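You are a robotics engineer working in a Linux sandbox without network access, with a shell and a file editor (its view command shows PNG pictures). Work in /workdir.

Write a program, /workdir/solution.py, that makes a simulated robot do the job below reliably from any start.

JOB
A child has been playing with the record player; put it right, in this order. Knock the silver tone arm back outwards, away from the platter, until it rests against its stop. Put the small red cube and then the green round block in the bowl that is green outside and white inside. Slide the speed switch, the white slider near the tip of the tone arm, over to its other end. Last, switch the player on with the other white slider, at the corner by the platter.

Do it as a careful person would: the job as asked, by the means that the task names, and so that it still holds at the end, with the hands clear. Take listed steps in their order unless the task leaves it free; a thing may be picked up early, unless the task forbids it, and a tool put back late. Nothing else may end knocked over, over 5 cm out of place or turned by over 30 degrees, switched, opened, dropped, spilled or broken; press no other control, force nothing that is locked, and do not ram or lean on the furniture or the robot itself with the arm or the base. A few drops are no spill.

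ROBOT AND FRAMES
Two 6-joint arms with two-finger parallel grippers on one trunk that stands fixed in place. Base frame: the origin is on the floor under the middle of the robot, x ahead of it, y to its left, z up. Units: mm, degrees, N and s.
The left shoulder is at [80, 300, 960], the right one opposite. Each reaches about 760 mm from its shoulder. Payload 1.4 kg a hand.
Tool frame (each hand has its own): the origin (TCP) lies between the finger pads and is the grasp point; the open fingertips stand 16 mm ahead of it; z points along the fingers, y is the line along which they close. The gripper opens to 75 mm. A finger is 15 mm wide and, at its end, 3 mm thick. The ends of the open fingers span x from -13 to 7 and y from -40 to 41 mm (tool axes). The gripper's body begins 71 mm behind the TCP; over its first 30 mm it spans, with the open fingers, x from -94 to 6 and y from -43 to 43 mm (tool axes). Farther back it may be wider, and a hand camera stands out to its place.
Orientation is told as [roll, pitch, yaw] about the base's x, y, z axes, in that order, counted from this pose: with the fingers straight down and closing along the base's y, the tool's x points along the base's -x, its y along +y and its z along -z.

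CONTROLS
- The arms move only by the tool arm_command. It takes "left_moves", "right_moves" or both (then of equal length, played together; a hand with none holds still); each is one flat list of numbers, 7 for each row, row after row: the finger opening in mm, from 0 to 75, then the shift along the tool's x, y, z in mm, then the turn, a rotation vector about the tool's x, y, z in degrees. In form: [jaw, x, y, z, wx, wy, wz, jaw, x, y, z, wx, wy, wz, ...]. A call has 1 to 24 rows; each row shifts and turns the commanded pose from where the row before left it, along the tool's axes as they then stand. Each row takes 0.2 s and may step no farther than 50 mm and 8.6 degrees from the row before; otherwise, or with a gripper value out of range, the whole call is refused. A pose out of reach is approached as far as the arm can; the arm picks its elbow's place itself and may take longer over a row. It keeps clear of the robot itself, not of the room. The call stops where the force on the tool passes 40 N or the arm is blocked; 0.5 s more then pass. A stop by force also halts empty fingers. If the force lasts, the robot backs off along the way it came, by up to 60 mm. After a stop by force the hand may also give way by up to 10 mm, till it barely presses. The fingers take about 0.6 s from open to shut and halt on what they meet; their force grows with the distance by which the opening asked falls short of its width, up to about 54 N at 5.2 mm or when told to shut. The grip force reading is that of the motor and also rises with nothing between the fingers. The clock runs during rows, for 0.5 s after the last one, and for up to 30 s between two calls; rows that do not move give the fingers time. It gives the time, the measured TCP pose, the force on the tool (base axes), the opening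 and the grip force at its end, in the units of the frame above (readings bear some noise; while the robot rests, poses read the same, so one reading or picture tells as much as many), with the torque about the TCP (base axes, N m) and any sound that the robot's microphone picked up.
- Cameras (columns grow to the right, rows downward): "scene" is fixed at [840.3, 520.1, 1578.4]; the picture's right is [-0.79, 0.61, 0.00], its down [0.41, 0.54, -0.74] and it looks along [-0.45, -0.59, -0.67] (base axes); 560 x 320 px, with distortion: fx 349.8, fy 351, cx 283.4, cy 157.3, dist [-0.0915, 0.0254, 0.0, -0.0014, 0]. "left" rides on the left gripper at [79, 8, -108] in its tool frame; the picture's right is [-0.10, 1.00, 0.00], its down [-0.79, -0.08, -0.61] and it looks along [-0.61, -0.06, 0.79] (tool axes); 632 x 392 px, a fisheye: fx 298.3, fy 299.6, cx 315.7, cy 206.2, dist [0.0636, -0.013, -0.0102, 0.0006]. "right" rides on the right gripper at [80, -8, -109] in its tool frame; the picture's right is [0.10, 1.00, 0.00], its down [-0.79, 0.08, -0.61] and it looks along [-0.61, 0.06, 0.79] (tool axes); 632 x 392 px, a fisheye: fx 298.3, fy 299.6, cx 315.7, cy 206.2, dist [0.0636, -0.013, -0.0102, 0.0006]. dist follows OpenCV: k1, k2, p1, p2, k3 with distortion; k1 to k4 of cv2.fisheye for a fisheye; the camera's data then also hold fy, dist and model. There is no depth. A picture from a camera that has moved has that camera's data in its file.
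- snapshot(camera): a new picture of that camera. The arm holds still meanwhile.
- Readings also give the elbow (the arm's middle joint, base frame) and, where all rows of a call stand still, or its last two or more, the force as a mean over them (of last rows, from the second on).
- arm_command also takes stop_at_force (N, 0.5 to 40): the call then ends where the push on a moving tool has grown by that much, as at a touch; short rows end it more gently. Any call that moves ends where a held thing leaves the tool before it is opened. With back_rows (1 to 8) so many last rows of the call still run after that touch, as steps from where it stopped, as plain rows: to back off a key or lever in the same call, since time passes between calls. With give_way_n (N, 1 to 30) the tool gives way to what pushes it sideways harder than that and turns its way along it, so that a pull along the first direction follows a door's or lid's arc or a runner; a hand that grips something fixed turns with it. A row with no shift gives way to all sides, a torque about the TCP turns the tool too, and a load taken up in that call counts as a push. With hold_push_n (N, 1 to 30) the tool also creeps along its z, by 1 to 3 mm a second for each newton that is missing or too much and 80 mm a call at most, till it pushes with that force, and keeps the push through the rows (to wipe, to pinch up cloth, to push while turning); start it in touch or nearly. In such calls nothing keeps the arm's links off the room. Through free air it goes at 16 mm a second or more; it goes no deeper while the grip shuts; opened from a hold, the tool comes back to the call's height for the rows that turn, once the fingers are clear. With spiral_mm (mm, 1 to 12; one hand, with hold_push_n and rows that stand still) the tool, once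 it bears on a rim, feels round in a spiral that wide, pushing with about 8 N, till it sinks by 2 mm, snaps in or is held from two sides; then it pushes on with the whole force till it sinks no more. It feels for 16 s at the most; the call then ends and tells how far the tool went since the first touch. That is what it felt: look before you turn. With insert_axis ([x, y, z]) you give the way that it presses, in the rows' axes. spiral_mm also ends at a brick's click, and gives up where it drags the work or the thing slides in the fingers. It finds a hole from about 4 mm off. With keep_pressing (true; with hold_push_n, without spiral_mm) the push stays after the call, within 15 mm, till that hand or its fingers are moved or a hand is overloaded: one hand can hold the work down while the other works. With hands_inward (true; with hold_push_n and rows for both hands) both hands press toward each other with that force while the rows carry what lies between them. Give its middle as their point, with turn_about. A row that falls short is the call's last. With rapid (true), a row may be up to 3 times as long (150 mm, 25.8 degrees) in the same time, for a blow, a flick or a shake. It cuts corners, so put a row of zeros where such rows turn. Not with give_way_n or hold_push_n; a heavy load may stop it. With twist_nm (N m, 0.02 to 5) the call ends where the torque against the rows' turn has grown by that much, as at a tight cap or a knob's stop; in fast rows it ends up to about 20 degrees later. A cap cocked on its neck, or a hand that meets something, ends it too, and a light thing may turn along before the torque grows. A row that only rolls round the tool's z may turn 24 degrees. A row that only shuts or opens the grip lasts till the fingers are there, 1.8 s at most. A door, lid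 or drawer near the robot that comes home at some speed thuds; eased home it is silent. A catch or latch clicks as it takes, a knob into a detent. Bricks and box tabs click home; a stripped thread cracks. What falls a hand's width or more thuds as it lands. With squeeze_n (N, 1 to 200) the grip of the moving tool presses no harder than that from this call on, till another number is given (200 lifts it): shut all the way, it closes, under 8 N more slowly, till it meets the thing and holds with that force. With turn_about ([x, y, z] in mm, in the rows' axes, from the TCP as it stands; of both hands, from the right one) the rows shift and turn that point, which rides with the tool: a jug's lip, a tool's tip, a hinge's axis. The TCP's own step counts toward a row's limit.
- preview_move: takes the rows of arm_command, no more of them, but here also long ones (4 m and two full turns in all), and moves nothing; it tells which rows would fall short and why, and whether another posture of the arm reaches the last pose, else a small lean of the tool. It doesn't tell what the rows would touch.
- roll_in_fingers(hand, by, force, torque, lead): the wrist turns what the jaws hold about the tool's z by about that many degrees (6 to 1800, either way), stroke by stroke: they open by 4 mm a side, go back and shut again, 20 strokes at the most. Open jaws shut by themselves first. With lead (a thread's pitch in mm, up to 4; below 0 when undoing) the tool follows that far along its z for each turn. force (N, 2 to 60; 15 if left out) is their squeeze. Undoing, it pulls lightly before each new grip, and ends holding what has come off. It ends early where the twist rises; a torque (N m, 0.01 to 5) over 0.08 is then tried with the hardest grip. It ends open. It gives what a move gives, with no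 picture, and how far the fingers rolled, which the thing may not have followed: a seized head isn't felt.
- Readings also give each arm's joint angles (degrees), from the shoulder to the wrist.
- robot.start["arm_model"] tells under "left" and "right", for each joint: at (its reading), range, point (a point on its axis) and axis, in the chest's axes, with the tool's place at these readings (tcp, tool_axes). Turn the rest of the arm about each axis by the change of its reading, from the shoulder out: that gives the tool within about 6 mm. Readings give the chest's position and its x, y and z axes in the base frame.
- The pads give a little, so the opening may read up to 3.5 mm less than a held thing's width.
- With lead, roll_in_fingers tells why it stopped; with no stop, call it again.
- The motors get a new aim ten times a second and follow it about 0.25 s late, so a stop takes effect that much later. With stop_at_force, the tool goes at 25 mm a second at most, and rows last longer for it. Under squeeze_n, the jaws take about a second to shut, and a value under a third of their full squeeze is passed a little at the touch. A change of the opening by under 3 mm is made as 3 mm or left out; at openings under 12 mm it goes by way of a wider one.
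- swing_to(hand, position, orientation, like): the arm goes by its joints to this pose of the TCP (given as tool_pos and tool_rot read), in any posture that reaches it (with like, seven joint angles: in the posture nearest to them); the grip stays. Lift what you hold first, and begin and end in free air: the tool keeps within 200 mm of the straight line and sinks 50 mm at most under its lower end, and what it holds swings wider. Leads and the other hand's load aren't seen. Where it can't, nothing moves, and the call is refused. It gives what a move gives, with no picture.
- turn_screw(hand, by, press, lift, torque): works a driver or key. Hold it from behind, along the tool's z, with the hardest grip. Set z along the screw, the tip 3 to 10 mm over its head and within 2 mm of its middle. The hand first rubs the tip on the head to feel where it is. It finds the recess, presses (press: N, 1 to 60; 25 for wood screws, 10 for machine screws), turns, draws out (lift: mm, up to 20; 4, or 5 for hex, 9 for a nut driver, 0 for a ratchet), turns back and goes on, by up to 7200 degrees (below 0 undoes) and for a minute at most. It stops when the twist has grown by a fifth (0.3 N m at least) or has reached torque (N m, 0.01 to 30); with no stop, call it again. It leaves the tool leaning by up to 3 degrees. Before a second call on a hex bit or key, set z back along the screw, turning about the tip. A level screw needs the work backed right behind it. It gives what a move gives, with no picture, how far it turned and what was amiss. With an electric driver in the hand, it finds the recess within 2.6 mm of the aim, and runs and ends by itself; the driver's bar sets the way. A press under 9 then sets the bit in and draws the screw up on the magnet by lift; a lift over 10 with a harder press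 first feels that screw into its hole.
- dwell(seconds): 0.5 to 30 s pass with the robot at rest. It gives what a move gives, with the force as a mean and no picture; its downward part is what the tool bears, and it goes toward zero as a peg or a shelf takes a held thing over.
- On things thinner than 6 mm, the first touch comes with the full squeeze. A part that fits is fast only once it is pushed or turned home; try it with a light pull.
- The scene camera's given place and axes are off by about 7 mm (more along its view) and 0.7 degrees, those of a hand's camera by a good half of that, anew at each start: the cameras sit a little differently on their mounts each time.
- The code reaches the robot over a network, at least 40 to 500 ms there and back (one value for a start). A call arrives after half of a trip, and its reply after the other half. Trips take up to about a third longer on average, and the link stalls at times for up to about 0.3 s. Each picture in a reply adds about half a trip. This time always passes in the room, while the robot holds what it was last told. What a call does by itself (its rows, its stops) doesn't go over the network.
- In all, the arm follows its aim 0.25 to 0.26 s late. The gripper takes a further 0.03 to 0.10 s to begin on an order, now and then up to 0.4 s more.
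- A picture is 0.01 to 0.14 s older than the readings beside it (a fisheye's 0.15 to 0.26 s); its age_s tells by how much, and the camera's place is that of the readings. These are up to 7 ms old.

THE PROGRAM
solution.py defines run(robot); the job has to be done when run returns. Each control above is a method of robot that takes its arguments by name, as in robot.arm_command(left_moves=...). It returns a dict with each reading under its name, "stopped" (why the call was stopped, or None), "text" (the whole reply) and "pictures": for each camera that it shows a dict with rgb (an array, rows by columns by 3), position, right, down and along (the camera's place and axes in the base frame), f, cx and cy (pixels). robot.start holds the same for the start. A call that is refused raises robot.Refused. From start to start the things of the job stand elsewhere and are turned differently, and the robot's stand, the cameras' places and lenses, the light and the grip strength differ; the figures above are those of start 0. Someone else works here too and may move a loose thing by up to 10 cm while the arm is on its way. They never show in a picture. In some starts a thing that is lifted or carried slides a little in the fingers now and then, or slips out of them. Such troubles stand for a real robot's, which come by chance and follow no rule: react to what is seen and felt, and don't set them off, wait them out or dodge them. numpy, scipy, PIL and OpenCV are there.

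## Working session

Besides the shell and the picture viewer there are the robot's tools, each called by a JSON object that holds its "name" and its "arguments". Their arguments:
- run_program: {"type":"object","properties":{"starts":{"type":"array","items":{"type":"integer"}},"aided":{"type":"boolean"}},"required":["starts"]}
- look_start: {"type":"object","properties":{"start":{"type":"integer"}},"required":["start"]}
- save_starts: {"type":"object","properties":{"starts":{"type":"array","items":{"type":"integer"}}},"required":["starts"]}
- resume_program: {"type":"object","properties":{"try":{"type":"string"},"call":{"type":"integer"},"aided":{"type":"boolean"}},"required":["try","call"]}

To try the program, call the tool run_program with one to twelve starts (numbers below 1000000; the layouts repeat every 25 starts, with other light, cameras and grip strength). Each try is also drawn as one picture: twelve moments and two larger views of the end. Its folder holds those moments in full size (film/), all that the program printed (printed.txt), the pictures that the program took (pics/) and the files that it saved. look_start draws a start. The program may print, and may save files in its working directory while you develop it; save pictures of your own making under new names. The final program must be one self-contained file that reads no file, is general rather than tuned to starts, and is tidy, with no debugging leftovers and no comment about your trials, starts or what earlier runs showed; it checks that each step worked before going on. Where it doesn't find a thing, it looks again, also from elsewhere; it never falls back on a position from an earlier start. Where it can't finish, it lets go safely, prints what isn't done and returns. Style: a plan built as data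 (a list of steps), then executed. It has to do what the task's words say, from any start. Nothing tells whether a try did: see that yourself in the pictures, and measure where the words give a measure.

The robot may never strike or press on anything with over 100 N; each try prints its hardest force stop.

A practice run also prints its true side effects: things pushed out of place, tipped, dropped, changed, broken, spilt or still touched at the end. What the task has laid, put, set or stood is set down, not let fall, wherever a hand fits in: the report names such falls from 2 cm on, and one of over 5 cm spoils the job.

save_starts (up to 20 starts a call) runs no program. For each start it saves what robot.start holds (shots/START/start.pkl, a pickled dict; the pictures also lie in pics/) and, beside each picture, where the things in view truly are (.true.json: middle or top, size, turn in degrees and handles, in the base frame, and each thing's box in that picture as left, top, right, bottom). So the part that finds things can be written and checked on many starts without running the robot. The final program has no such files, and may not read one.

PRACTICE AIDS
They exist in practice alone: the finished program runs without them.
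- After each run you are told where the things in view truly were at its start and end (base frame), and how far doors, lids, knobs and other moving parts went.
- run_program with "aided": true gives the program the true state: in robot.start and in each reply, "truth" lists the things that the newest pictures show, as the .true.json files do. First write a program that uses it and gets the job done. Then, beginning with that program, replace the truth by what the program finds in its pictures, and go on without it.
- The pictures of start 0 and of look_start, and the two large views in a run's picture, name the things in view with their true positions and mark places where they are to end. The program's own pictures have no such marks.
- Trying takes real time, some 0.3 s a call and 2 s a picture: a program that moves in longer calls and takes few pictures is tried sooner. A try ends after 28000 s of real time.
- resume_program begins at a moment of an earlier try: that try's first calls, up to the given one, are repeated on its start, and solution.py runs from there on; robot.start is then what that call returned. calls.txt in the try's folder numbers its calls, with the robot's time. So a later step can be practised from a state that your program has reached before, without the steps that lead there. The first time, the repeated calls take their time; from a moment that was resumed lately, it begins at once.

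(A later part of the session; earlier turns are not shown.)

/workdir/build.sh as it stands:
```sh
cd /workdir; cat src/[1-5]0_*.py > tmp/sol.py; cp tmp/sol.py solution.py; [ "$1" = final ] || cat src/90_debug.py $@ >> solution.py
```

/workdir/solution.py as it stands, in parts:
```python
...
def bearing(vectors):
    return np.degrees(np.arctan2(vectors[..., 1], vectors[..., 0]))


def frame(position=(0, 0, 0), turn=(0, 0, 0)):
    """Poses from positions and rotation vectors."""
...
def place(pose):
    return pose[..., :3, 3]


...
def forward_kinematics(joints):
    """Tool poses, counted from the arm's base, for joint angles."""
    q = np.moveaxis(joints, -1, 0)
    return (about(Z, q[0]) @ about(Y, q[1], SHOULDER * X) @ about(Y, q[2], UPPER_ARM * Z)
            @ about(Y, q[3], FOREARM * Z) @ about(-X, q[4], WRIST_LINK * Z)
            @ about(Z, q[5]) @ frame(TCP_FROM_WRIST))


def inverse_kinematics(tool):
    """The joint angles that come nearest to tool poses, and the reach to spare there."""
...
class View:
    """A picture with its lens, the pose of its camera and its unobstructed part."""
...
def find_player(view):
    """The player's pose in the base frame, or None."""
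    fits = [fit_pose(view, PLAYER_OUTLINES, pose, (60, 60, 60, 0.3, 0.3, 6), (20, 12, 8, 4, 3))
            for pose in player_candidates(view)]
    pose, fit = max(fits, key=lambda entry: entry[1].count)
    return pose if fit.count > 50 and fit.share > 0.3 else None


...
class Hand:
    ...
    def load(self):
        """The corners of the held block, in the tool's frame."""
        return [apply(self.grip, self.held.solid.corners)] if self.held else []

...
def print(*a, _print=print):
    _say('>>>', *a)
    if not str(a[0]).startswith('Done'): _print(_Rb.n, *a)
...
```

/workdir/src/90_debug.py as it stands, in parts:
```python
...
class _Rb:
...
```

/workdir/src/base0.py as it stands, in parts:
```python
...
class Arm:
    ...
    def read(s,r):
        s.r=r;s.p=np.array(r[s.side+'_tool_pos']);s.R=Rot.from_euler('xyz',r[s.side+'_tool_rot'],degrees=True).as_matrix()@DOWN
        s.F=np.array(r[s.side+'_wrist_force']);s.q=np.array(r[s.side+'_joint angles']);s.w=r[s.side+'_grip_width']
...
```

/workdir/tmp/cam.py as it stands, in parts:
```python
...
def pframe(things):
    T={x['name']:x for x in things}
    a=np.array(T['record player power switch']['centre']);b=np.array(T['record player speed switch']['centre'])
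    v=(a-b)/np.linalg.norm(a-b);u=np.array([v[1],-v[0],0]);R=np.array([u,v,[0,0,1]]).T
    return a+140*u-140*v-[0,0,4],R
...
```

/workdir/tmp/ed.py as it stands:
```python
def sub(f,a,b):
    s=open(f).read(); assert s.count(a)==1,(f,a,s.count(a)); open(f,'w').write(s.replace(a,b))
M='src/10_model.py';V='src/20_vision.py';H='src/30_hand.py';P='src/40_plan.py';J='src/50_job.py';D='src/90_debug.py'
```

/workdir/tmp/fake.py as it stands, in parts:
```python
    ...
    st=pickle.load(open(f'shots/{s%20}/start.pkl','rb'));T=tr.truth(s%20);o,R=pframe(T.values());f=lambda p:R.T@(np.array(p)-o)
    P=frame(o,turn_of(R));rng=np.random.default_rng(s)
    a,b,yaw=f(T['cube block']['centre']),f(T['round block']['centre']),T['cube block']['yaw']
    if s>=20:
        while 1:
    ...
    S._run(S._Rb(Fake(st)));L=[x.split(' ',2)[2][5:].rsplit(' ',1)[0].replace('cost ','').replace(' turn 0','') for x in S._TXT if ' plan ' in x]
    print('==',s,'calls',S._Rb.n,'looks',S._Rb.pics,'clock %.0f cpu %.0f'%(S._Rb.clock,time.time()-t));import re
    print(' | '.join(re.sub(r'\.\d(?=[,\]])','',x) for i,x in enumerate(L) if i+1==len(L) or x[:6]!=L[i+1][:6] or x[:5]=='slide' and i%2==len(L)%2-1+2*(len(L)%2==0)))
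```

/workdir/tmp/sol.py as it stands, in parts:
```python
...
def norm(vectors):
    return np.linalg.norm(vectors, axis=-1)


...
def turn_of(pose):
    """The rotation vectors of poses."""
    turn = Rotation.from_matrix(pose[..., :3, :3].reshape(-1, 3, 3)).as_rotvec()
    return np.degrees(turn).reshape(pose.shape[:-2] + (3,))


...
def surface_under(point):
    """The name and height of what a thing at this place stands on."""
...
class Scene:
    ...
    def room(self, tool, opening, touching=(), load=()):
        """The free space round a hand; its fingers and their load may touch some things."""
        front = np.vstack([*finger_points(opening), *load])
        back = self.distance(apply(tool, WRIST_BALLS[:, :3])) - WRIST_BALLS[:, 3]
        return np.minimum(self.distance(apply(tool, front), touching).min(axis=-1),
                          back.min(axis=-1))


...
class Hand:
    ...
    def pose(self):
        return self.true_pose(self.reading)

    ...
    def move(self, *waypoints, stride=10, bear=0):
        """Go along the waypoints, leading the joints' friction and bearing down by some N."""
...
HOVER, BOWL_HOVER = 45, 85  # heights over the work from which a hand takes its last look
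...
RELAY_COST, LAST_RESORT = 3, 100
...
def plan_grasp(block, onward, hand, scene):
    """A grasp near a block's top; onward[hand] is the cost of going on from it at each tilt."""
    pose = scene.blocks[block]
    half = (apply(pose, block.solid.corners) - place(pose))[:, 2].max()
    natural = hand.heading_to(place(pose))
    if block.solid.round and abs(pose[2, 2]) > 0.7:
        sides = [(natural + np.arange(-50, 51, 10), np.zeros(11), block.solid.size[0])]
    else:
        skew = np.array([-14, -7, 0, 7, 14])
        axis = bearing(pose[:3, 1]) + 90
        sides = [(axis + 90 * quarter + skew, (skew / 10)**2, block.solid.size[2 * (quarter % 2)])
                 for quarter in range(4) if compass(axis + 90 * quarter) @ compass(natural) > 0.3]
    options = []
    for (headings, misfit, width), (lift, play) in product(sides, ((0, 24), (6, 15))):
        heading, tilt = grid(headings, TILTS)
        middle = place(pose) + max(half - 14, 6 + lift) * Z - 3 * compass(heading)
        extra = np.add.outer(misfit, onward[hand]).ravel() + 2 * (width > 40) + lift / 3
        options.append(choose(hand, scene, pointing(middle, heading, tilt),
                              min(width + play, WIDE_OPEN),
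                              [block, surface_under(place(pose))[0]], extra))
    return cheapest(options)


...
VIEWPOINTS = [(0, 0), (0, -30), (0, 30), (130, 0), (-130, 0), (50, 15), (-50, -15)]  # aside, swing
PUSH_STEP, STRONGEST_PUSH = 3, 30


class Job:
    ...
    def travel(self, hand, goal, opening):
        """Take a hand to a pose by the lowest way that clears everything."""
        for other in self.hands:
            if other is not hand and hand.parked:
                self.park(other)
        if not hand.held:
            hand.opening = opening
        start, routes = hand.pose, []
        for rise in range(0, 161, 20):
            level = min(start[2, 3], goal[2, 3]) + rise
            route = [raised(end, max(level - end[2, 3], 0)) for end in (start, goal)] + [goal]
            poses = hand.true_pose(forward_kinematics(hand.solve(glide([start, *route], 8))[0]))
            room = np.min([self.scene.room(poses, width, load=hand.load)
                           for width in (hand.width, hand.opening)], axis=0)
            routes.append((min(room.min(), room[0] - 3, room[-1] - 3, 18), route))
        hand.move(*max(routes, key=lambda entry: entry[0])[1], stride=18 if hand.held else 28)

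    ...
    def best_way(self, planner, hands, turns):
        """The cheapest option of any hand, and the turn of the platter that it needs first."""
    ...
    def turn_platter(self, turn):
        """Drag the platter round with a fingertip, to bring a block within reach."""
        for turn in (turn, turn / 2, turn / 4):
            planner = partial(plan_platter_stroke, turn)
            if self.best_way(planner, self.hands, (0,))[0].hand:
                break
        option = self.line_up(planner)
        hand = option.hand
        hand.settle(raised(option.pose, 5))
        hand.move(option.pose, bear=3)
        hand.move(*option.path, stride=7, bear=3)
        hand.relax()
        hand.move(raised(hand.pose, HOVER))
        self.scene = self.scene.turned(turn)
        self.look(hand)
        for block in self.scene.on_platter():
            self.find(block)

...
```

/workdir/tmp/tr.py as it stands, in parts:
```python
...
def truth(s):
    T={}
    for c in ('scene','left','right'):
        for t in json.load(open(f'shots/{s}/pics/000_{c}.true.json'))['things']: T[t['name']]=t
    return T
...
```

```bash
cd /workdir && cut -c1-200 runs/014_start26/log.txt | head -90; head -c 1500 runs/014_start26/calls.txt
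```

```text
0|0    SCENE sees arm0.9 bowl[-99.4,-406.4,0.5] gre[12.5,83.6,45.0]y89 up1.00
3|203  look#0 l [-280.5,208.6,181.6]h7 t41 d [-19.9,0.4,-10.8] 4.4 185 0.70
3|203    sees gre[12.3,82.9,44.9]y4 up1.00
4|203  look#1 r [-223.1,-386.8,172.6]h6 t40 d [-17.2,2.8,-19.0] 2.7 165 0.68
4|203    sees arm-0.2 bowl[-98.1,-400.5,-6.2] gre[10.3,79.9,44.9]y1 up1.00 red[-113.9,-276.5,-55.1]y32 up1.00
4|203 >>> Done: knock the tone arm back to its stop.
4|203 plan plan_grasp cost 125.3 turn 0 r[-116.0,-278.6,-43.1]h46 t36 2.0s
5|211   move r [-128.3,-291.2,41.9]h46 t36 miss [-0.9,0.4,-2.3] F[-4.1,0.5,-0.7] w44.0
6|211  look#2 r [-128.0,-290.6,40.3]h46 t36 d [1.2,0.2,0.7] 0.4 103 0.61
6|211    sees bowl[-43.7,-346.6,-6.6] red[-113.8,-273.0,-55.2]y33 up1.00 speed-147.4
6|211 plan plan_grasp cost 155.2 turn 0 r[-115.9,-275.2,-43.2]h47 t48 2.0s
7|216   move r [-115.9,-275.2,1.8]h47 t48 miss [0.7,-0.2,-0.4] F[-0.5,-0.2,2.0] w44.0
8|216  look#3 r [-115.1,-275.4,1.4]h47 t48 d [0.0,0.0,0.0] 0.0 0 0.00
8|216    sees red[-117.6,-281.0,-55.3]y39 up1.00
8|216 plan plan_grasp cost 116.4 turn 0 r[-120.4,-282.2,-43.3]h25 t44 3.6s
9|223   move r [-120.4,-282.2,1.7]h25 t44 miss [-1.2,2.2,-0.6] F[4.4,0.7,-0.1] w44.0
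10|223  look#4 r [-121.6,-280.0,1.1]h25 t44 d [0.0,0.0,0.0] 0.0 0 0.00
10|223    sees red[-114.8,-273.9,-56.8]y31 up1.00 speed-147.8
10|223 plan plan_grasp cost 154.2 turn 0 r[-116.9,-276.0,-44.8]h45 t52 2.1s
11|229   move r [-116.9,-276.0,0.2]h45 t52 miss [-1.2,-0.9,-2.8] F[-4.0,0.4,2.1] w44.0
12|229  look#5 r [-118.1,-276.9,-2.6]h45 t52 d [0.0,0.0,0.0] 0.0 0 0.00
12|229    sees red[-119.0,-282.3,-55.3]y39 up1.00
12|229 plan plan_grasp cost 115.5 turn 0 r[-121.7,-283.6,-43.3]h25 t48 3.8s
13|236   move r [-121.7,-283.6,1.7]h25 t48 miss [-2.6,1.5,-2.5] F[1.7,0.9,-1.2] w44.0
14|236  look#6 r [-124.3,-282.1,-0.8]h25 t48 d [0.0,0.0,0.0] 0.0 0 0.00
14|236    sees red[-113.8,-273.1,-56.8]y32 up1.00 speed-148.4
14|236 plan plan_grasp cost 162.1 turn 0 r[-115.9,-275.2,-44.8]h46 t52 2.1s
15|242   move r [-115.9,-275.2,0.2]h46 t52 miss [-1.4,-0.4,-2.9] F[-4.3,1.0,0.1] w44.0
16|242  look#7 r [-117.3,-275.6,-2.7]h45 t52 d [0.0,0.0,0.0] 0.0 0 0.00
16|242    sees red[-118.9,-282.5,-55.3]y39 up1.00
16|242 plan plan_grasp cost 115.7 turn 0 r[-121.6,-283.7,-43.3]h25 t44 4.0s
17|249   move r [-121.6,-283.7,1.7]h25 t44 miss [-1.2,2.4,-0.1] F[-0.4,0.0,-2.5] w44.0
18|249  look#8 r [-122.8,-281.3,1.7]h25 t44 d [0.0,0.0,0.0] 0.0 0 0.00
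18|249    sees red[-114.2,-273.5,-56.6]y31 up1.00 speed-147.4
18|249 plan plan_grasp cost 157.8 turn 0 r[-116.3,-275.6,-44.6]h45 t52 2.3s
19|255   move r [-116.3,-275.6,0.4]h45 t52 miss [-1.0,-0.5,-2.4] F[-2.6,0.5,1.1] w44.0
20|255  look#9 r [-117.3,-276.1,-2.0]h44 t52 d [0.0,0.0,0.0] 0.0 0 0.00
20|255    sees red[-118.8,-282.2,-55.3]y38 up1.00 speed-152.5
20|255 plan plan_grasp cost 115.6 turn 0 r[-121.6,-283.4,-43.3]h24 t48 3.9s
21|262   move r [-121.6,-283.4,1.7]h24 t48 miss [-2.4,1.3,-2.2] F[0.5,-0.7,-2.8] w44.0
22|262  look#10 r [-123.9,-282.1,-0.5]h25 t48 d [0.0,0.0,0.0] 0.0 0 0.00
22|262    sees red[-113.9,-273.0,-56.8]y32 up1.00 speed-148.1
22|262 plan plan_grasp cost 162.8 turn 0 r[-116.0,-275.1,-44.8]h46 t52 2.4s
23|268   move r [-116.0,-275.1,0.2]h46 t52 miss [-1.2,-0.6,-1.9] F[-4.2,1.2,-0.3] w44.0
24|268  look#11 r [-117.2,-275.7,-1.6]h46 t52 d [0.0,0.0,0.0] 0.0 0 0.00
24|268    sees red[-119.1,-282.6,-55.3]y39 up1.00
24|268 plan plan_grasp cost 116.3 turn 0 r[-121.8,-283.9,-43.3]h25 t44 3.9s
25|275   move r [-121.8,-283.9,1.7]h25 t44 miss [-1.6,1.9,0.0] F[-3.0,-0.9,-2.3] w44.0
26|275  look#12 r [-123.4,-282.0,1.7]h26 t44 d [0.0,0.0,0.0] 0.0 0 0.00
26|275    sees red[-114.5,-273.7,-56.7]y31 up1.00 speed-147.5
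26|275 plan plan_grasp cost 155.3 turn 0 r[-116.6,-275.8,-44.7]h45 t52 2.2s
27|281   move r [-116.6,-275.8,0.3]h45 t52 miss [-2.4,-1.1,-4.6] F[-4.5,0.4,0.8] w44.0
28|281  look#13 r [-119.1,-276.9,-4.4]h44 t51 d [0.0,0.0,0.0] 0.0 0 0.00
28|281    sees red[-119.4,-282.7,-55.3]y39 up1.00
28|281 plan plan_grasp cost 114.8 turn 0 r[-122.1,-283.9,-43.3]h25 t48 3.8s
29|288   move r [-122.1,-283.9,1.7]h25 t48 miss [-1.4,1.8,-2.3] F[3.7,0.2,-2.0] w44.0
30|288  look#14 r [-123.5,-282.1,-0.5]h25 t48 d [0.0,0.0,0.0] 0.0 0 0.00
30|288    sees red[-114.5,-273.3,-56.8]y33 up1.00 speed-148.4
30|288 plan plan_grasp cost 157.3 turn 0 r[-116.6,-275.5,-44.8]h47 t52 2.0s
31|293   move r [-116.6,-275.5,0.2]h47 t52 miss [-0.3,-0.6,-2.1] F[-5.0,0.5,0.2] w44.0
32|293  look#15 r [-116.9,-276.1,-2.0]h46 t52 d [0.0,0.0,0.0] 0.0 0 0.00
32|293    sees red[-119.2,-283.3,-55.4]y40 up1.00
32|293 >>> Trouble: the hand could not be lined up with its work.
33|298   move r [-180.8,-296.1,138.0]h16 t20 miss [-1.1,0.3,-2.6] F[-4.9,-1.7,-2.0] w75.1
34|298  look#16 r [-182.3,-300.0,137.4]h17 t20 d [-0.4,-4.2,2.1] 0.3 161 0.78
34|298    sees arm-0.3 bowl[-28.1,-373.5,-5.2] gre[11.7,82.4,45.0]y3 up1.00 red[-115.0,-278.2,-55.2]y30 up1.00 speed-146.9
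34|298 plan plan_grasp cost 115.1 turn 0 r[-117.1,-280.2,-43.2]h44 t36 2.1s
35|304   move r [-117.1,-280.2,1.8]h44 t36 miss [-1.7,-0.1,-1.5] F[-0.7,0.3,2.7] w44.0
36|304  look#17 r [-121.3,-278.3,2.0]h44 t36 d [-2.4,2.0,1.7] 0.3 60 0.43
36|304    sees bowl[-25.7,-371.9,-3.1] red[-114.6,-276.6,-55.5]y32 up1.00 speed-144.9
36|304 plan plan_grasp cost 122.5 turn 0 r[-116.6,-278.8,-43.5]h46 t36 2.2s
37|311   move r [-116.6,-278.8,-43.5]h46 t36 miss [1.4,-1.9,3.9] F[-0.5,-0.6,2.6] w44.0
38|316   move r [-116.6,-278.8,-43.5]h46 t36 miss [2.3,-1.2,4.1] F[-0.7,-1.8,4.1] w44.0
39|321   move r [-116.6,-278.8,-43.5]h46 t36 miss [1.8,-1.7,2.1] F[-0.7,-2.1,4.1] w44.0
40|323   jaws 0 [-114.9,-279.2,-42.4]h46 t37 F[-3.1,-0.8,3.1] w29.2
41|325   move r [-114.9,-279.2,-12.4]h46 t37 miss [-4.6,-0.1,-8.6] F[-0.1,-0.5,-2.8] w29.2
41|325 plan plan_bowl_drop cost 2.0 turn 0 r[-4.0,-369.9,-31.0]h5 t37 0.3s
42|330   move r [-28.0,-372.1,54.0]h5 t37 miss [-7.9,17.6,-7.3] F[-8.2,1.1,-1.5] w29.2
43|330   grip [0.8,-0.3,2.4] level 37
43|330  look#18 r [-37.0,-349.2,45.2]h7 t37 d [-1.1,5.2,-1.4] 0.5 113 0.57
43|330    sees
44|335   move r [-93.0,-372.7,154.4]h5 t28 miss [-4.8,2.6,-8.6] F[-7.5,0.0,-3.6] w29.2
45|335   grip [0.5,0.1,-0.3] level 37
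45|335  look#19 r [-99.1,-371.8,146.3]h5 t28 d [-1.2,-1.8,0.5] 0.5 171 0.68
45|335    sees arm0.1 bowl[-5.6,-404.7,-1.5] gre[12.5,82.8,44.9]y66 up1.00 speed-146.5
45|335 plan plan_bowl_drop cost 2.3 turn 0 r[14.8,-403.7,-31.9]h2 t37 0.2s
46|339   move r [-8.9,-404.5,53.1]h2 t37 miss [-1.7,2.4,-7.1] F[-4.6,0.6,0.1] w29.2
47|339   grip [0.8,0.1,-0.4] level 36
47|339  look#20 r [-10.5,-402.3,46.1]h2 t37 d [0.0,-0.2,0.1] 0.3 61 0.64
47|339    sees bowl[-3.6,-403.5,-1.2]
1 3.3 s swing_to
2 4.6 s swing_to
3 4.8 s snapshot
4 5.9 s snapshot
5 13.8 s arm_command
6 13.9 s snapshot
7 17.8 s arm_command
8 18.1 s snapshot
9 23.3 s arm_command
10 28.8 s arm_command
11 31.0 s arm_command
12 33.3 s arm_command
13 35.2 s arm_command
14 38.3 s arm_command
15 41.8 s arm_command
16 42.0 s snapshot
17 48.5 s arm_command
18 48.7 s snapshot
19 54.1 s arm_command
20 56.0 s arm_command
21 61.5 s arm_command
22 63.0 s arm_command
23 65.0 s arm_command
24 68.2 s arm_command
25 68.4 s snapshot
26 73.4 s arm_command
27 79.2 s arm_command
28 79.4 s snapshot
29 85.9 s arm_command
30 90.8 s arm_command
31 91.0 s snapshot
32 93.8 s arm_command
33 94.1 s snapshot
34 98.7 s arm_command
35 100.2 s arm_command
36 102.8 s arm_command
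37 107.3 s arm_command
38 107.6 s snapshot
39 111.8 s arm_command
40 114.2 s arm_command
41 115.9 s arm_command
42 117.4 s arm_command
43 118.9 s arm_command
44 122.1 s arm_command
45 127.9 s arm_command
46 128.8 s arm_command
47 133.9 s arm_command
48 134.3 s snapshot
49 136.7 s arm_command
50 137.0 s snapshot
51 141.7 s arm_command
52 143.2 s arm_command
53 145.7 s arm_command
54 150.8 s arm_command
55 154.9 s arm_command
56 156.7 s arm_command
57 157.9 s swing_to
58 160.9 s arm_command
59 161.1 s snapshot
60 165.1 s arm_command
61 165.4 s snapshot
62 169.4 s arm_command
63 169.7 s snapshot
64 173.6 s arm_command
65 173.8 s snapshot
66 177.9 s arm_command
67 178.1 s snapshot
68 182.2 s arm_command
69 182.5 s snapshot
70 186.5 s arm_command
71 
```

```bash
cd /workdir && cat tmp/show.py; python3 tmp/show.py runs/014_start26 1 2 3 4; ls tmp/*.png | head
```

```text
from dr import *
import pickle,sys
N={b.name:b for b in(CUBE,ROUND_BLOCK,SPEED,POWER)}
def view(e):
    v=View(e['pic']);v.free=np.unpackbits(e['free']).reshape(v.free.shape)>0;v.pose=e['pose'];return v
def scene(e):
    if 'scene' not in e:return None
    a,b,bl,ib,k=e['scene'];return Scene(a,b,{N[n]:p for n,p in bl.items()},{N[n] for n in ib},knobs={N[n]:p for n,p in k.items()})
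if __name__=='__main__':
    L=pickle.load(open(f'runs/{sys.argv[1]}/log.pkl','rb'));I=[int(i) for i in sys.argv[2:]]
    tile([draw(view(L[i]),scene(L[i]),1 if len(I)>2 else 1.4,str(i)) for i in I],min(len(I),2 if len(I)<5 else 3),'tmp/m0.png')
tmp/a.png
tmp/m0.png
tmp/m1.png
tmp/m2.png
tmp/m3.pngTraceback (most recent call last):
  File "/workdir/tmp/show.py", line 10, in <module>
    L=pickle.load(open(f'runs/{sys.argv[1]}/log.pkl','rb'));I=[int(i) for i in sys.argv[2:]]
                  ~~~~^^^^^^^^^^^^^^^^^^^^^^^^^^^^^^^^^^^^
FileNotFoundError: [Errno 2] No such file or directory: 'runs/runs/014_start26/log.pkl'
```

```bash
cd /workdir && python3 tmp/show.py 014_start26 1 2 3 4
```

```text
(no output)
```

View /workdir/tmp/m0.png

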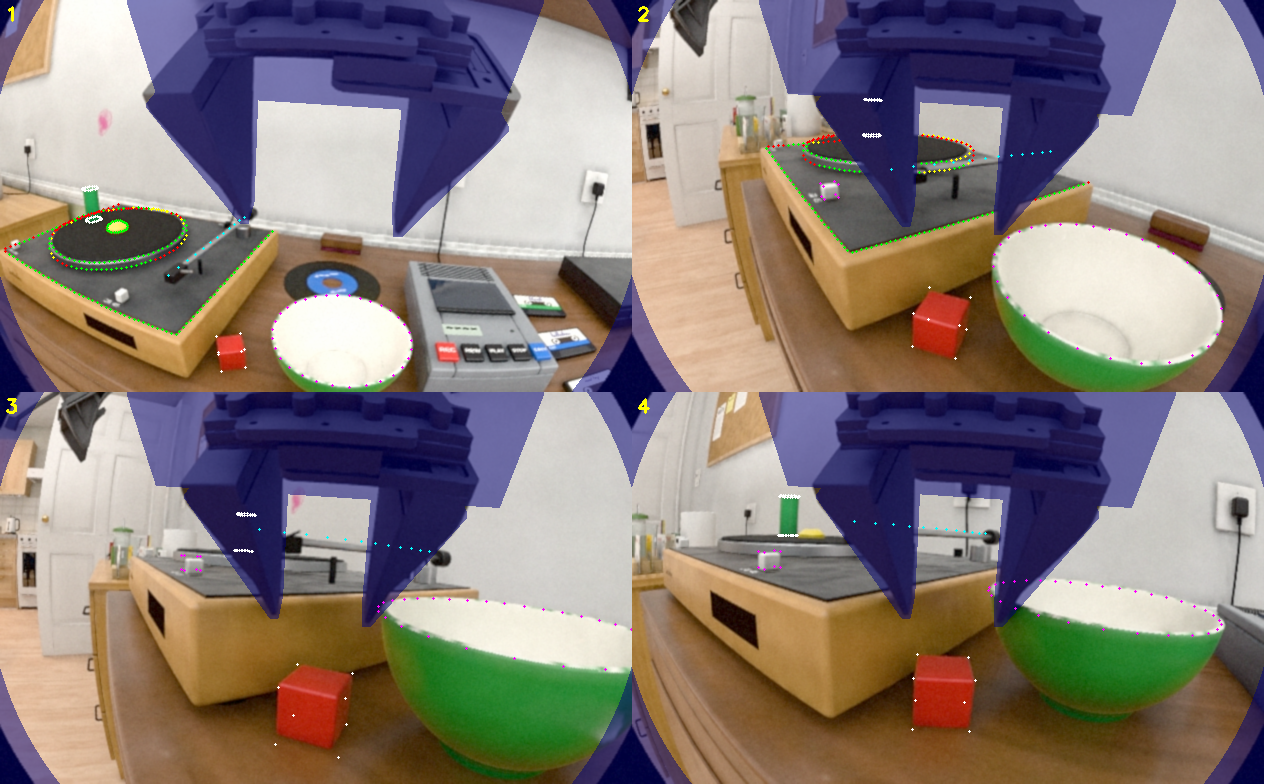

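```bash
cd /workdir && cat > tmp/x.py <<'E'
import sys;sys.path.insert(0,'.')
import pickle
from solution import *
from builtins import print
np.set_printoptions(precision=0,suppress=True,linewidth=160)
M=pickle.load(open('runs/014_start26/mov.pkl','rb'));L=pickle.load(open('runs/014_start26/log.pkl','rb'))
err=L[2]['before'][1]
for m in M:
    if m[0] in(5,42):
        print(m[0],m[1])
        for a in m[3]:
            q=inverse_kinematics(a)[0];T=frame(err[:3])@forward_kinematics(q+err[3:9])@frame(err[9:])
            print(place(T),place(T@frame((80,-8,-108))),q)
E
python3 tmp/x.py; ls runs/014_start26 runs/014_start26/film; cat runs/014_start26/printed.txt; tail -n +68 runs/014_start26/calls.txt | head -40 | tr '\n' ';'
```

```text
5 right
[-221. -383.  164.] [-349. -408.  199.] [-0. -3. 87. 55.  1. -1.]
[-217. -380.  159.] [-345. -408.  194.] [ 0. -2. 87. 54.  1. -2.]
[-212. -374.  152.] [-338. -407.  187.] [ 1. -1. 87. 53.  3. -3.]
[-205. -367.  141.] [-328. -407.  177.] [ 1.  1. 87. 51.  4. -5.]
[-195. -357.  130.] [-316. -405.  166.] [ 2.  4. 87. 49.  6. -8.]
[-183. -347.  119.] [-300. -403.  155.] [  3.   7.  86.  47.   8. -11.]
[-173. -336.  105.] [-285. -401.  141.] [  3.  10.  85.  45.  10. -14.]
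[-163. -326.   90.] [-269. -399.  127.] [  4.  14.  84.  44.  12. -17.]
[-153. -315.   76.] [-253. -396.  114.] [  5.  18.  82.  43.  14. -20.]
[-144. -306.   63.] [-239. -393.  102.] [  5.  21.  80.  43.  16. -23.]
[-137. -299.   53.] [-227. -391.   92.] [  6.  25.  77.  43.  17. -25.]
[-134. -294.   44.] [-219. -389.   85.] [  6.  27.  76.  44.  18. -27.]
[-130. -290.   39.] [-213. -388.   80.] [  6.  28.  74.  44.  19. -28.]
[-129. -289.   37.] [-211. -387.   79.] [  6.  29.  74.  44.  19. -28.]
42 right
[-120. -275.  -23.] [-204. -373.   15.] [  8.  35.  80.  30.  18. -27.]
[-120. -275.  -17.] [-204. -373.   22.] [  8.  34.  80.  31.  18. -27.]
[-120. -275.   -9.] [-204. -373.   29.] [  8.  33.  79.  33.  18. -27.]
[-116. -280.   -1.] [-203. -375.   37.] [  7.  33.  78.  34.  17. -26.]
[-111. -288.   -8.] [-202. -378.   33.] [  6.  34.  76.  34.  16. -23.]
[-102. -297.   -5.] [-200. -380.   36.] [  6.  35.  74.  35.  14. -20.]
[ -92. -307.    1.] [-196. -383.   42.] [  5.  36.  72.  36.  12. -17.]
[ -82. -317.    7.] [-192. -384.   48.] [  4.  37.  69.  37.  10. -14.]
[ -72. -327.   13.] [-186. -385.   53.] [  3.  38.  66.  38.   8. -11.]
[ -62. -337.   19.] [-181. -386.   59.] [ 2. 39. 63. 40.  6. -8.]
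[ -53. -346.   24.] [-175. -387.   64.] [ 1. 40. 60. 42.  4. -6.]
[ -45. -354.   28.] [-169. -387.   69.] [ 1. 42. 56. 44.  3. -3.]
[ -38. -360.   32.] [-164. -387.   72.] [ 0. 43. 53. 45.  1. -1.]
[ -34. -365.   35.] [-160. -387.   75.] [ 0. 44. 51. 46.  0.  0.]
[ -31. -368.   37.] [-158. -387.   77.] [-0. 45. 49. 47. -1.  1.]
[ -30. -369.   37.] [-157. -387.   77.] [-0. 45. 49. 48. -1.  1.]
runs/014_start26:
calls.txt
film
film.png
log.pkl
log.txt
mov.pkl
pics
printed.txt
solution.py

runs/014_start26/film:
00_0s.png
01_29s.png
02_54s.png
03_79s.png
04_107s.png
05_137s.png
06_186s.png
07_223s.png
08_281s.png
09_353s.png
10_422s.png
11_485s.png
32 Trouble: the hand could not be lined up with its work.
66 Trouble: the left arm stopped: injected slip.
88 Trouble: no hand can get there.
94 Trouble: no hand can get there.
96 Trouble: no hand can get there.
98 Trouble: no hand can get there.
100 Trouble: no hand can get there.
102 Trouble: no hand can get there.
104 Trouble: no hand can get there.
106 Trouble: no hand can get there.
107 Not done: put the green round block in the bowl.
107 Not done: slide the speed switch to its other end.
107 Not done: switch the player on.
107 pics 42 cpu 66
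68 182.2 s arm_command;69 182.5 s snapshot;70 186.5 s arm_command;71 186.8 s snapshot;72 190.7 s arm_command;73 190.9 s snapshot;74 196.2 s arm_command;75 197.7 s arm_command;76 197.9 s snapshot;77 198.2 s snapshot;78 198.6 s snapshot;79 201.8 s swing_to;80 202.8 s swing_to;81 203.0 s snapshot;82 204.1 s snapshot;83 211.1 s arm_command;84 211.3 s snapshot;85 216.1 s arm_command;86 216.4 s snapshot;87 223.3 s arm_command;88 223.6 s snapshot;89 228.9 s arm_command;90 229.1 s snapshot;91 236.1 s arm_command;92 236.3 s snapshot;93 241.6 s arm_command;94 241.8 s snapshot;95 248.9 s arm_command;96 249.2 s snapshot;97 254.6 s arm_command;98 254.9 s snapshot;99 261.9 s arm_command;100 262.1 s snapshot;101 267.7 s arm_command;102 267.9 s snapshot;103 275.0 s arm_command;104 275.2 s snapshot;105 280.6 s arm_command;106 280.9 s snapshot;107 287.9 s arm_command;
```

```bash
cd /workdir && cat > tmp/x.py <<'E'
from ed import *
sub(J,'''            routes.append((min(room.min(), room[0] - 3, room[-1] - 3, 18), route))
        hand.move(*max(routes, key=lambda entry: entry[0])[1], stride=18 if hand.held else 28)''',
'''            squeeze = np.maximum(AMPLE_ROOM - room[1:], 0)**2 @ norm(np.diff(place(poses), axis=0))
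            routes.append((squeeze + rise, route))
        hand.move(*min(routes, key=lambda entry: entry[0])[1], stride=18 if hand.held else 28)''')
sub(J,'PUSH_STEP, STRONGEST_PUSH = 3, 30\n','PUSH_STEP, STRONGEST_PUSH = 3, 30\nAMPLE_ROOM = 20\n')
sub(J,'if self.best_way(planner, self.hands, (0,))[0].hand:','if self.best_way(planner, self.hands, (0,))[0].cost < LAST_RESORT:')
sub(P,'''                              [block, surface_under(place(pose))[0]], extra))''','''                              [block, surface_under(place(pose))[0]], extra,
                              rise=HOVER + max(-15 - pose[2, 3], 0)))''')
E
python3 tmp/x.py; sh build.sh; cat tmp/tr.py tmp/cam.py | head -60
```

```text
import json,pickle,numpy as np
def truth(s):
    T={}
    for c in ('scene','left','right'):
        for t in json.load(open(f'shots/{s}/pics/000_{c}.true.json'))['things']: T[t['name']]=t
    return T
if __name__=='__main__':
  np.set_printoptions(precision=1,suppress=True)
  for s in range(20):
    T=truth(s)
    d=pickle.load(open(f'shots/{s}/start.pkl','rb'))
    ps=T.get('record player power switch');ss=T['record player speed switch'];ta=T['record player tone arm']
    v=np.array(ps['centre'])-ss['centre']; L=np.linalg.norm(v); v/=L
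    u=np.array([v[1],-v[0],0]);R=np.array([u,v,[0,0,1]])
    o=np.array(ps['centre'])+140*u-140*v
    yaw=np.degrees(np.arctan2(u[1],u[0]))
    f=lambda p:R@(np.array(p)-o)
    print(s,'o',o,'yaw %.1f'%yaw,'L %.1f'%L,'plat',f(T['record player platter']['pivot']) if 'record player platter' in T else None,'spd',f(ss['centre']),ss['now'],ps['now'],'piv',f(ta['pivot']),'h',f(ta['handles'][0]),ta['now'],'cube',f(T['cube block']['centre']),'rb',f(T['round block']['centre']),'bowl',f(T['cereal bowl']['centre']),T['cereal bowl']['centre'], d['left_tool_pos'],d['left_tool_rot'])
import numpy as np, cv2, pickle
from scipy.spatial.transform import Rotation as Rot
from scipy.optimize import least_squares
np.set_printoptions(precision=1,suppress=True,linewidth=200)
def rv(R): return Rot.from_matrix(R).as_rotvec(degrees=True)
def vr(v): return Rot.from_rotvec(v,degrees=True).as_matrix()
class Cam:
    def __init__(s,pic):
        s.rgb=np.asarray(pic['rgb']);s.p=np.array(pic['position'],float)
        s.R=Rot.from_matrix(np.array([pic['right'],pic['down'],pic['along']]).T).as_matrix()
        s.f=np.array([pic['f'],pic['fy']]);s.c=np.array([pic['cx'],pic['cy']]);s.d=np.array(pic['dist']);s.fish=pic['model']=='fisheye'
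    def pc(s,X):
        if s.fish:
            r=np.hypot(X[...,0],X[...,1])+1e-9;t=np.arctan2(r,X[...,2]);t2=t*t;k=s.d
            td=t*(1+t2*(k[0]+t2*(k[1]+t2*(k[2]+t2*k[3]))))
            return X[...,:2]*(td/r)[...,None]*s.f+s.c
        x=X[...,0]/X[...,2];y=X[...,1]/X[...,2];r2=x*x+y*y;k1,k2,p1,p2,k3=s.d
        g=1+r2*(k1+r2*(k2+r2*k3))
        return np.stack([x*g+2*p1*x*y+p2*(r2+2*x*x),y*g+p1*(r2+2*y*y)+2*p2*x*y],-1)*s.f+s.c
    def proj(s,P): return s.pc((np.asarray(P,float)-s.p)@s.R)
def pframe(things):
    T={x['name']:x for x in things}
    a=np.array(T['record player power switch']['centre']);b=np.array(T['record player speed switch']['centre'])
    v=(a-b)/np.linalg.norm(a-b);u=np.array([v[1],-v[0],0]);R=np.array([u,v,[0,0,1]]).T
    return a+140*u-140*v-[0,0,4],R
def circ(r,z,c=(0,0),n=90):
    a=np.linspace(0,2*np.pi,n,endpoint=False);return np.stack([c[0]+r*np.cos(a),c[1]+r*np.sin(a),z+0*a],1)
def rect(u0,u1,v0,v1,z,n=40):
    C=np.array([[u0,v0,z],[u1,v0,z],[u1,v1,z],[u0,v1,z],[u0,v0,z]],float)
    return np.vstack([np.linspace(C[i],C[i+1],n) for i in range(4)])
```

{"name": "save_starts", "arguments": {"starts": [100,101,102,103,104,105,106,107,108,109,110,111,112,113,114,115,116,117,118,119]}}

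```text
shots/100: start.pkl, pics/000_scene.true.json, pics/000_right.true.json, pics/000_left.true.json
shots/101: start.pkl, pics/000_scene.true.json, pics/000_right.true.json, pics/000_left.true.json
shots/102: start.pkl, pics/000_scene.true.json, pics/000_right.true.json, pics/000_left.true.json
shots/103: start.pkl, pics/000_scene.true.json, pics/000_right.true.json, pics/000_left.true.json
shots/104: start.pkl, pics/000_scene.true.json, pics/000_right.true.json, pics/000_left.true.json
shots/105: start.pkl, pics/000_scene.true.json, pics/000_right.true.json, pics/000_left.true.json
shots/106: start.pkl, pics/000_scene.true.json, pics/000_right.true.json, pics/000_left.true.json
shots/107: start.pkl, pics/000_scene.true.json, pics/000_right.true.json, pics/000_left.true.json
shots/108: start.pkl, pics/000_scene.true.json, pics/000_right.true.json, pics/000_left.true.json
shots/109: start.pkl, pics/000_scene.true.json, pics/000_right.true.json, pics/000_left.true.json
shots/110: start.pkl, pics/000_scene.true.json, pics/000_right.true.json, pics/000_left.true.json
shots/111: start.pkl, pics/000_scene.true.json, pics/000_right.true.json, pics/000_left.true.json
shots/112: start.pkl, pics/000_scene.true.json, pics/000_right.true.json, pics/000_left.true.json
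shots/113: start.pkl, pics/000_scene.true.json, pics/000_right.true.json, pics/000_left.true.json
shots/114: start.pkl, pics/000_scene.true.json, pics/000_right.true.json, pics/000_left.true.json
shots/115: start.pkl, pics/000_scene.true.json, pics/000_right.true.json, pics/000_left.true.json
shots/116: start.pkl, pics/000_scene.true.json, pics/000_right.true.json, pics/000_left.true.json
shots/117: start.pkl, pics/000_scene.true.json, pics/000_right.true.json, pics/000_left.true.json
shots/118: start.pkl, pics/000_scene.true.json, pics/000_right.true.json, pics/000_left.true.json
shots/119: start.pkl, pics/000_scene.true.json, pics/000_right.true.json, pics/000_left.true.json
```

```bash
cd /workdir && cat > tmp/t6.py <<'E'
import sys;sys.path.insert(0,'.')
import pickle,tr
from solution import *
from builtins import print
from cam import pframe
np.set_printoptions(precision=0,suppress=True,linewidth=200)
def info(s):
    T=tr.truth(s);o,R=pframe(T.values());f=lambda n:R.T@(np.array(T[n]['centre'])-o) if n in T else np.full(3,np.nan)
    return o,bearing(R[:,0]),f('cube block')[:2],f('round block')[:2],f('cereal bowl')[:2]
for s in map(int,sys.argv[1:]):
    st=pickle.load(open(f'shots/{s}/start.pkl','rb'))
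    try:a=info(s)
    except KeyError as e:print(s,'truth lacks',e);a=None
    b=info(s%25) if s%25<20 else a
    P=find_player(View(st['pictures']['scene']))
    if a:print(s,a[0],'yaw %.0f'%a[1],'d',a[0]-b[0],'%.0f'%(a[1]-b[1]),*[x-y for x,y in zip(a[2:],b[2:])],'bowl',a[4],'| found',None if P is None else (place(P)-a[0],round(bearing(P[:3,0])-a[1],1)))
    else:print('   ',P is not None and place(P),b[0])
E
python3 tmp/t6.py $(seq 100 119)
```

```text
100 [703.  65. 864.] yaw -5 d [ 0.  0. -9.] 0 [0. 0.] [0. 0.] [0. 0.] bowl [-119. -370.] | found (array([-13.,   4.,  -3.]), np.float64(-0.0))
101 [699.  66. 872.] yaw -5 d [ 0.  0. 12.] 0 [0. 0.] [0. 0.] [0. 0.] bowl [-102. -404.] | found (array([ 4.,  3., -1.]), np.float64(0.1))
102 [698.  99. 864.] yaw -5 d [ 0.  0. -4.] 0 [0. 0.] [0. 0.] [0. 0.] bowl [-141. -342.] | found (array([-4., -6., -2.]), np.float64(0.4))
103 [672. 235. 860.] yaw 6 d [  0.   0. -14.] 0 [0. 0.] [0. 0.] [0. 0.] bowl [-109. -380.] | found (array([ 6., -8.,  6.]), np.float64(0.3))
104 [652. 143. 873.] yaw 5 d [0. 0. 2.] 0 [0. 0.] [0. 0.] [0. 0.] bowl [-133. -372.] | found (array([ -8., -11.,  11.]), np.float64(0.6))
105 [493. 544. 864.] yaw 40 d [  0.   0. -10.] 0 [0. 0.] [0. 0.] [0. 0.] bowl [-110. -360.] | found (array([ -0.,   4., -17.]), np.float64(0.1))
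106 [679.  49. 875.] yaw 1 d [ 0.  0. -5.] 0 [0. 0.] [0. 0.] [0. 0.] bowl [-120. -362.] | found (array([-3., -1., -4.]), np.float64(-0.1))
107 [699. 184. 879.] yaw 4 d [ 0.  0. 19.] 0 [0. 0.] [0. 0.] [0. 0.] bowl [-117. -368.] | found (array([ 3., -0.,  3.]), np.float64(-0.8))
108 [694. 159. 863.] yaw 1 d [ 0.  0. -1.] 0 [0. 0.] [0. 0.] [0. 0.] bowl [-133. -370.] | found (array([-2.,  8.,  3.]), np.float64(-0.2))
109 [750.  98. 867.] yaw -0 d [ 50. -50. -12.] -0 [0. 1.] [0. 1.] [ 2. -0.] bowl [-140. -370.] | found (array([ 1.,  1., -7.]), np.float64(-0.3))
110 [667.  74. 864.] yaw -2 d [  0.   0. -13.] 0 [0. 0.] [0. 0.] [0. 0.] bowl [-153. -344.] | found (array([  4., -13.,  -2.]), np.float64(-0.6))
111 [696.  72. 864.] yaw -6 d [ 0.  0. -3.] 0 [0. 0.] [0. 0.] [0. 0.] bowl [-111. -354.] | found (array([15., -9., -3.]), np.float64(0.7))
112 [741. 105. 861.] yaw 3 d [ 52. -47. -18.] -0 [ 1. -0.] [ 1. -1.] [ 0. -1.] bowl [-106. -355.] | found (array([ 11., -11.,  13.]), np.float64(-0.3))
113 [659.  80. 878.] yaw 3 d [ 0.  0. -1.] 0 [0. 0.] [0. 0.] [0. 0.] bowl [-133. -361.] | found (array([-0., -0., -3.]), np.float64(-0.5))
114 [695. 118. 860.] yaw 6 d [ 0.  0. -7.] 0 [0. 0.] [0. 0.] [0. 0.] bowl [-137. -362.] | found (array([ 3., -5.,  0.]), np.float64(-0.1))
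115 [715. -22. 863.] yaw -7 d [0. 0. 1.] 0 [0. 0.] [0. 0.] [0. 0.] bowl [-131. -348.] | found (array([ 3., 13., 13.]), np.float64(0.5))
116 [690. 120. 870.] yaw -0 d [0. 0. 4.] 0 [0. 0.] [0. 0.] [0. 0.] bowl [-107. -353.] | found (array([ 2., -4.,  6.]), np.float64(0.4))
117 [704.  90. 874.] yaw -1 d [0. 0. 9.] 0 [0. 0.] [0. 0.] [0. 0.] bowl [-139. -375.] | found (array([ 6., -8.,  7.]), np.float64(-0.1))
118 [703.  72. 861.] yaw -3 d [-53. -47.  -8.] 0 [ 0. -0.] [ 0. -0.] [ 0. -0.] bowl [-106. -369.] | found (array([-11.,  -6.,  18.]), np.float64(-0.5))
119 [700. 127. 878.] yaw -2 d [0. 0. 2.] 0 [0. 0.] [0. 0.] [0. 0.] bowl [-108. -382.] | found (array([17.,  3., -3.]), np.float64(0.0))
```

```bash
cd /workdir && python3 - <<'E'
s=open('tmp/fake.py').read()
s=s.replace("for s in map(int,sys.argv[1:]):\n    st=pickle.load(open(f'shots/{s%20}/start.pkl','rb'));T=tr.truth(s%20)",
"for arg in sys.argv[1:]:\n    s,dx,dy,rnd=(list(map(int,arg.split(':')))+[0,0,0])[:4]\n    st=pickle.load(open(f'shots/{s}/start.pkl','rb'));T=tr.truth(s)")
s=s.replace("P=frame(o,turn_of(R));rng=np.random.default_rng(s)","P=frame(o+[dx,dy,0],turn_of(R));rng=np.random.default_rng(rnd)").replace("if s>=20:","if rnd:")
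i=s.index("    print('==',s")
s=s[:i]+'''    import re
    K=[x for i,x in enumerate(L) if i+1==len(L) or x[:6]!=L[i+1][:6] or x[:5]=='slide' and x[-12:]!=L[i+1][-12:]]
    print(arg,(o+[dx,dy,0]).astype(int),'n',S._Rb.n,' '.join(x[:2]+re.sub(r'\\[.*','',x.split(' ',1)[1]).replace(' ','') for x in K))
'''
open('tmp/fake.py','w').write(s)
E
(python3 tmp/fake.py 109 112 118 0:50:-50 1:50:-50 3:50:100 7:50:100 15:50:-50 > tmp/o1.txt 2>&1 &
python3 tmp/fake.py 15:-50:-50 6:50:-50 17:50:100 1:50:100 5:50:50 5:-50:-50 4:-50:50 10:-50:-50 > tmp/o2.txt 2>&1; wait); cat tmp/o1.txt tmp/o2.txt | cut -c1-260
```

```text
109 [750  98 867] n 106 to12.0r gr11.4turn170l pl3.9l gr10.5turn110l pl5.3l gr9.6turn50l pl3.9l gr4.2l de9.0l gr2.8r bo4.1r gr4.4l de3.3l gr0.3r bo4.0r sl3.2r sl1.6l
112 [740 105 861] n 110 to14.5turn-20r pl3.3l to9.6r gr3.5l de10.7l gr1.3r bo4.1r gr10.4turn110l pl3.5l gr9.4turn70l pl3.9l gr3.8l de2.6l gr0.3r bo2.1r sl2.7r sl1.6l
118 [703  71 861] n 112 to4.8l gr9.7turn-110l pl3.2l gr8.7turn-50l pl3.2l gr3.4l de6.2l gr1.2r bo3.3r gr9.9turn80l pl3.0l gr9.2turn40l pl3.0l gr4.1l de2.6l gr0.0r bo4.2r sl2.3r sl1.6l
0:50:-50 [753  15 873] n 93 to6.8r gr144.7turn30l pl4.6l gr139.7l de7.0l gr3.9r bo0.6r gr4.2l de2.8l gr0.2r bo4.3r sl2.5r sl1.7l
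1:50:-50 [748  15 860] n 115 to6.0r gr12.4turn-110l pl4.6l gr11.3turn-60l pl4.6l gr5.8l de8.5l gr3.7r bo3.7r gr10.2turn100l pl4.6l gr9.4turn50l pl4.6l gr4.1l de2.6l gr0.1r bo1.8r sl1.6l
3:50:100 [722 335 874] n 61 to3.2l gr11.4turn-100l pl3.0l gr7.5l bo58.4l gr9.7turn10l pl1.5l gr5.1l bo7.0l sl1.6l
156 Not done: put the red cube in the bowl.
156 Not done: put the green round block in the bowl.
156 Not done: slide the speed switch to its other end.
156 Not done: switch the player on.
7:50:100 [749 283 860] n 156 to3.7l gr15.5turn140l pl3.5l gr14.3turn70l pl3.5l gr8.6l de7.3l gr10.0l de7.3l gr10.0l de7.3l gr10.0l de7.3l gr10.0l de7.3l gr10.0l de7.3l gr10.0l de7.3l gr10.0l de7.3l gr10.0l de7.3l
15:50:-50 [764 -72 862] n 77 to5.0r gr9.0turn-140r pl4.6r gr7.8turn-70r pl4.6r gr2.1r bo4.4r gr10.1turn-120r pl4.6r gr9.1turn-60r pl4.6r gr3.6r bo5.2r sl1.8r sl2.6l
15:-50:-50 [664 -72 862] n 62 to3.0r gr6.8turn-40r pl3.0r gr1.6r bo4.4r gr6.5turn60r pl3.0r gr1.0r bo4.9r sl1.9r sl1.8l
6:50:-50 [728  -1 880] n 68 to4.6r gr13.6turn-110r pl4.6r gr9.7r bo3.0r gr8.4turn-80r pl3.9r gr7.8turn-40r pl3.9r gr2.6r bo7.5r sl1.7r sl1.9l
17:50:100 [753 189 865] n 91 to4.8l gr15.9turn30l pl3.2l gr10.9l de6.5l gr6.5r bo6.1r gr5.8l de3.4l gr4.1r bo8.7r sl2.6l sl1.5l
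1:50:100 [748 165 860] n 90 to4.2l gr9.9turn-110l pl3.5l gr7.3l de6.2l gr6.9r bo1.9r gr5.1l de3.7l gr2.6r bo7.3r sl2.2l sl1.5l
5:50:50 [543 594 874] n 49 to2.5l gr1.0l bo9.1l gr0.3l bo9.9l sl2.0l sl1.5l
5:-50:-50 [443 494 874] n 49 to2.6l gr0.3l bo4.7l gr0.0l bo4.2l sl2.4l sl1.5l
4:-50:50 [601 192 871] n 55 to2.7l gr2.8l bo13.6l gr1.0l bo12.7l sl2.3l sl1.5l
10:-50:-50 [617  24 877] n 75 to3.1r gr6.9turn90r pl3.0l gr3.2l de4.0l gr1.6r bo3.2r gr0.1r bo4.2r sl2.0r sl1.8l
```

{"name": "save_starts", "arguments": {"starts": [200,201,202,203,204,205,206,207,208,209,210,211,212,213,214,215,216,217,218,219]}}

```text
shots/200: start.pkl, pics/000_scene.true.json, pics/000_right.true.json, pics/000_left.true.json
shots/201: start.pkl, pics/000_scene.true.json, pics/000_right.true.json, pics/000_left.true.json
shots/202: start.pkl, pics/000_scene.true.json, pics/000_right.true.json, pics/000_left.true.json
shots/203: start.pkl, pics/000_scene.true.json, pics/000_right.true.json, pics/000_left.true.json
shots/204: start.pkl, pics/000_scene.true.json, pics/000_right.true.json, pics/000_left.true.json
shots/205: start.pkl, pics/000_scene.true.json, pics/000_right.true.json, pics/000_left.true.json
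shots/206: start.pkl, pics/000_scene.true.json, pics/000_right.true.json, pics/000_left.true.json
shots/207: start.pkl, pics/000_scene.true.json, pics/000_right.true.json, pics/000_left.true.json
shots/208: start.pkl, pics/000_scene.true.json, pics/000_right.true.json, pics/000_left.true.json
shots/209: start.pkl, pics/000_scene.true.json, pics/000_right.true.json, pics/000_left.true.json
shots/210: start.pkl, pics/000_scene.true.json, pics/000_right.true.json, pics/000_left.true.json
shots/211: start.pkl, pics/000_scene.true.json, pics/000_right.true.json, pics/000_left.true.json
shots/212: start.pkl, pics/000_scene.true.json, pics/000_right.true.json, pics/000_left.true.json
shots/213: start.pkl, pics/000_scene.true.json, pics/000_right.true.json, pics/000_left.true.json
shots/214: start.pkl, pics/000_scene.true.json, pics/000_right.true.json, pics/000_left.true.json
shots/215: start.pkl, pics/000_scene.true.json, pics/000_right.true.json, pics/000_left.true.json
shots/216: start.pkl, pics/000_scene.true.json, pics/000_right.true.json, pics/000_left.true.json
shots/217: start.pkl, pics/000_scene.true.json, pics/000_right.true.json, pics/000_left.true.json
shots/218: start.pkl, pics/000_scene.true.json, pics/000_right.true.json, pics/000_left.true.json
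shots/219: start.pkl, pics/000_scene.true.json, pics/000_right.true.json, pics/000_left.true.json
```

{"name": "save_starts", "arguments": {"starts": [300,301,302,303,304,305,306,307,308,309,310,311,312,313,314,315,316,317,318,319]}}

```text
shots/300: start.pkl, pics/000_scene.true.json, pics/000_right.true.json, pics/000_left.true.json
shots/301: start.pkl, pics/000_scene.true.json, pics/000_right.true.json, pics/000_left.true.json
shots/302: start.pkl, pics/000_scene.true.json, pics/000_right.true.json, pics/000_left.true.json
shots/303: start.pkl, pics/000_scene.true.json, pics/000_right.true.json, pics/000_left.true.json
shots/304: start.pkl, pics/000_scene.true.json, pics/000_right.true.json, pics/000_left.true.json
shots/305: start.pkl, pics/000_scene.true.json, pics/000_right.true.json, pics/000_left.true.json
shots/306: start.pkl, pics/000_scene.true.json, pics/000_right.true.json, pics/000_left.true.json
shots/307: start.pkl, pics/000_scene.true.json, pics/000_right.true.json, pics/000_left.true.json
shots/308: start.pkl, pics/000_scene.true.json, pics/000_right.true.json, pics/000_left.true.json
shots/309: start.pkl, pics/000_scene.true.json, pics/000_right.true.json, pics/000_left.true.json
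shots/310: start.pkl, pics/000_scene.true.json, pics/000_right.true.json, pics/000_left.true.json
shots/311: start.pkl, pics/000_scene.true.json, pics/000_right.true.json, pics/000_left.true.json
shots/312: start.pkl, pics/000_scene.true.json, pics/000_right.true.json, pics/000_left.true.json
shots/313: start.pkl, pics/000_scene.true.json, pics/000_right.true.json, pics/000_left.true.json
shots/314: start.pkl, pics/000_scene.true.json, pics/000_right.true.json, pics/000_left.true.json
shots/315: start.pkl, pics/000_scene.true.json, pics/000_right.true.json, pics/000_left.true.json
shots/316: start.pkl, pics/000_scene.true.json, pics/000_right.true.json, pics/000_left.true.json
shots/317: start.pkl, pics/000_scene.true.json, pics/000_right.true.json, pics/000_left.true.json
shots/318: start.pkl, pics/000_scene.true.json, pics/000_right.true.json, pics/000_left.true.json
shots/319: start.pkl, pics/000_scene.true.json, pics/000_right.true.json, pics/000_left.true.json
```

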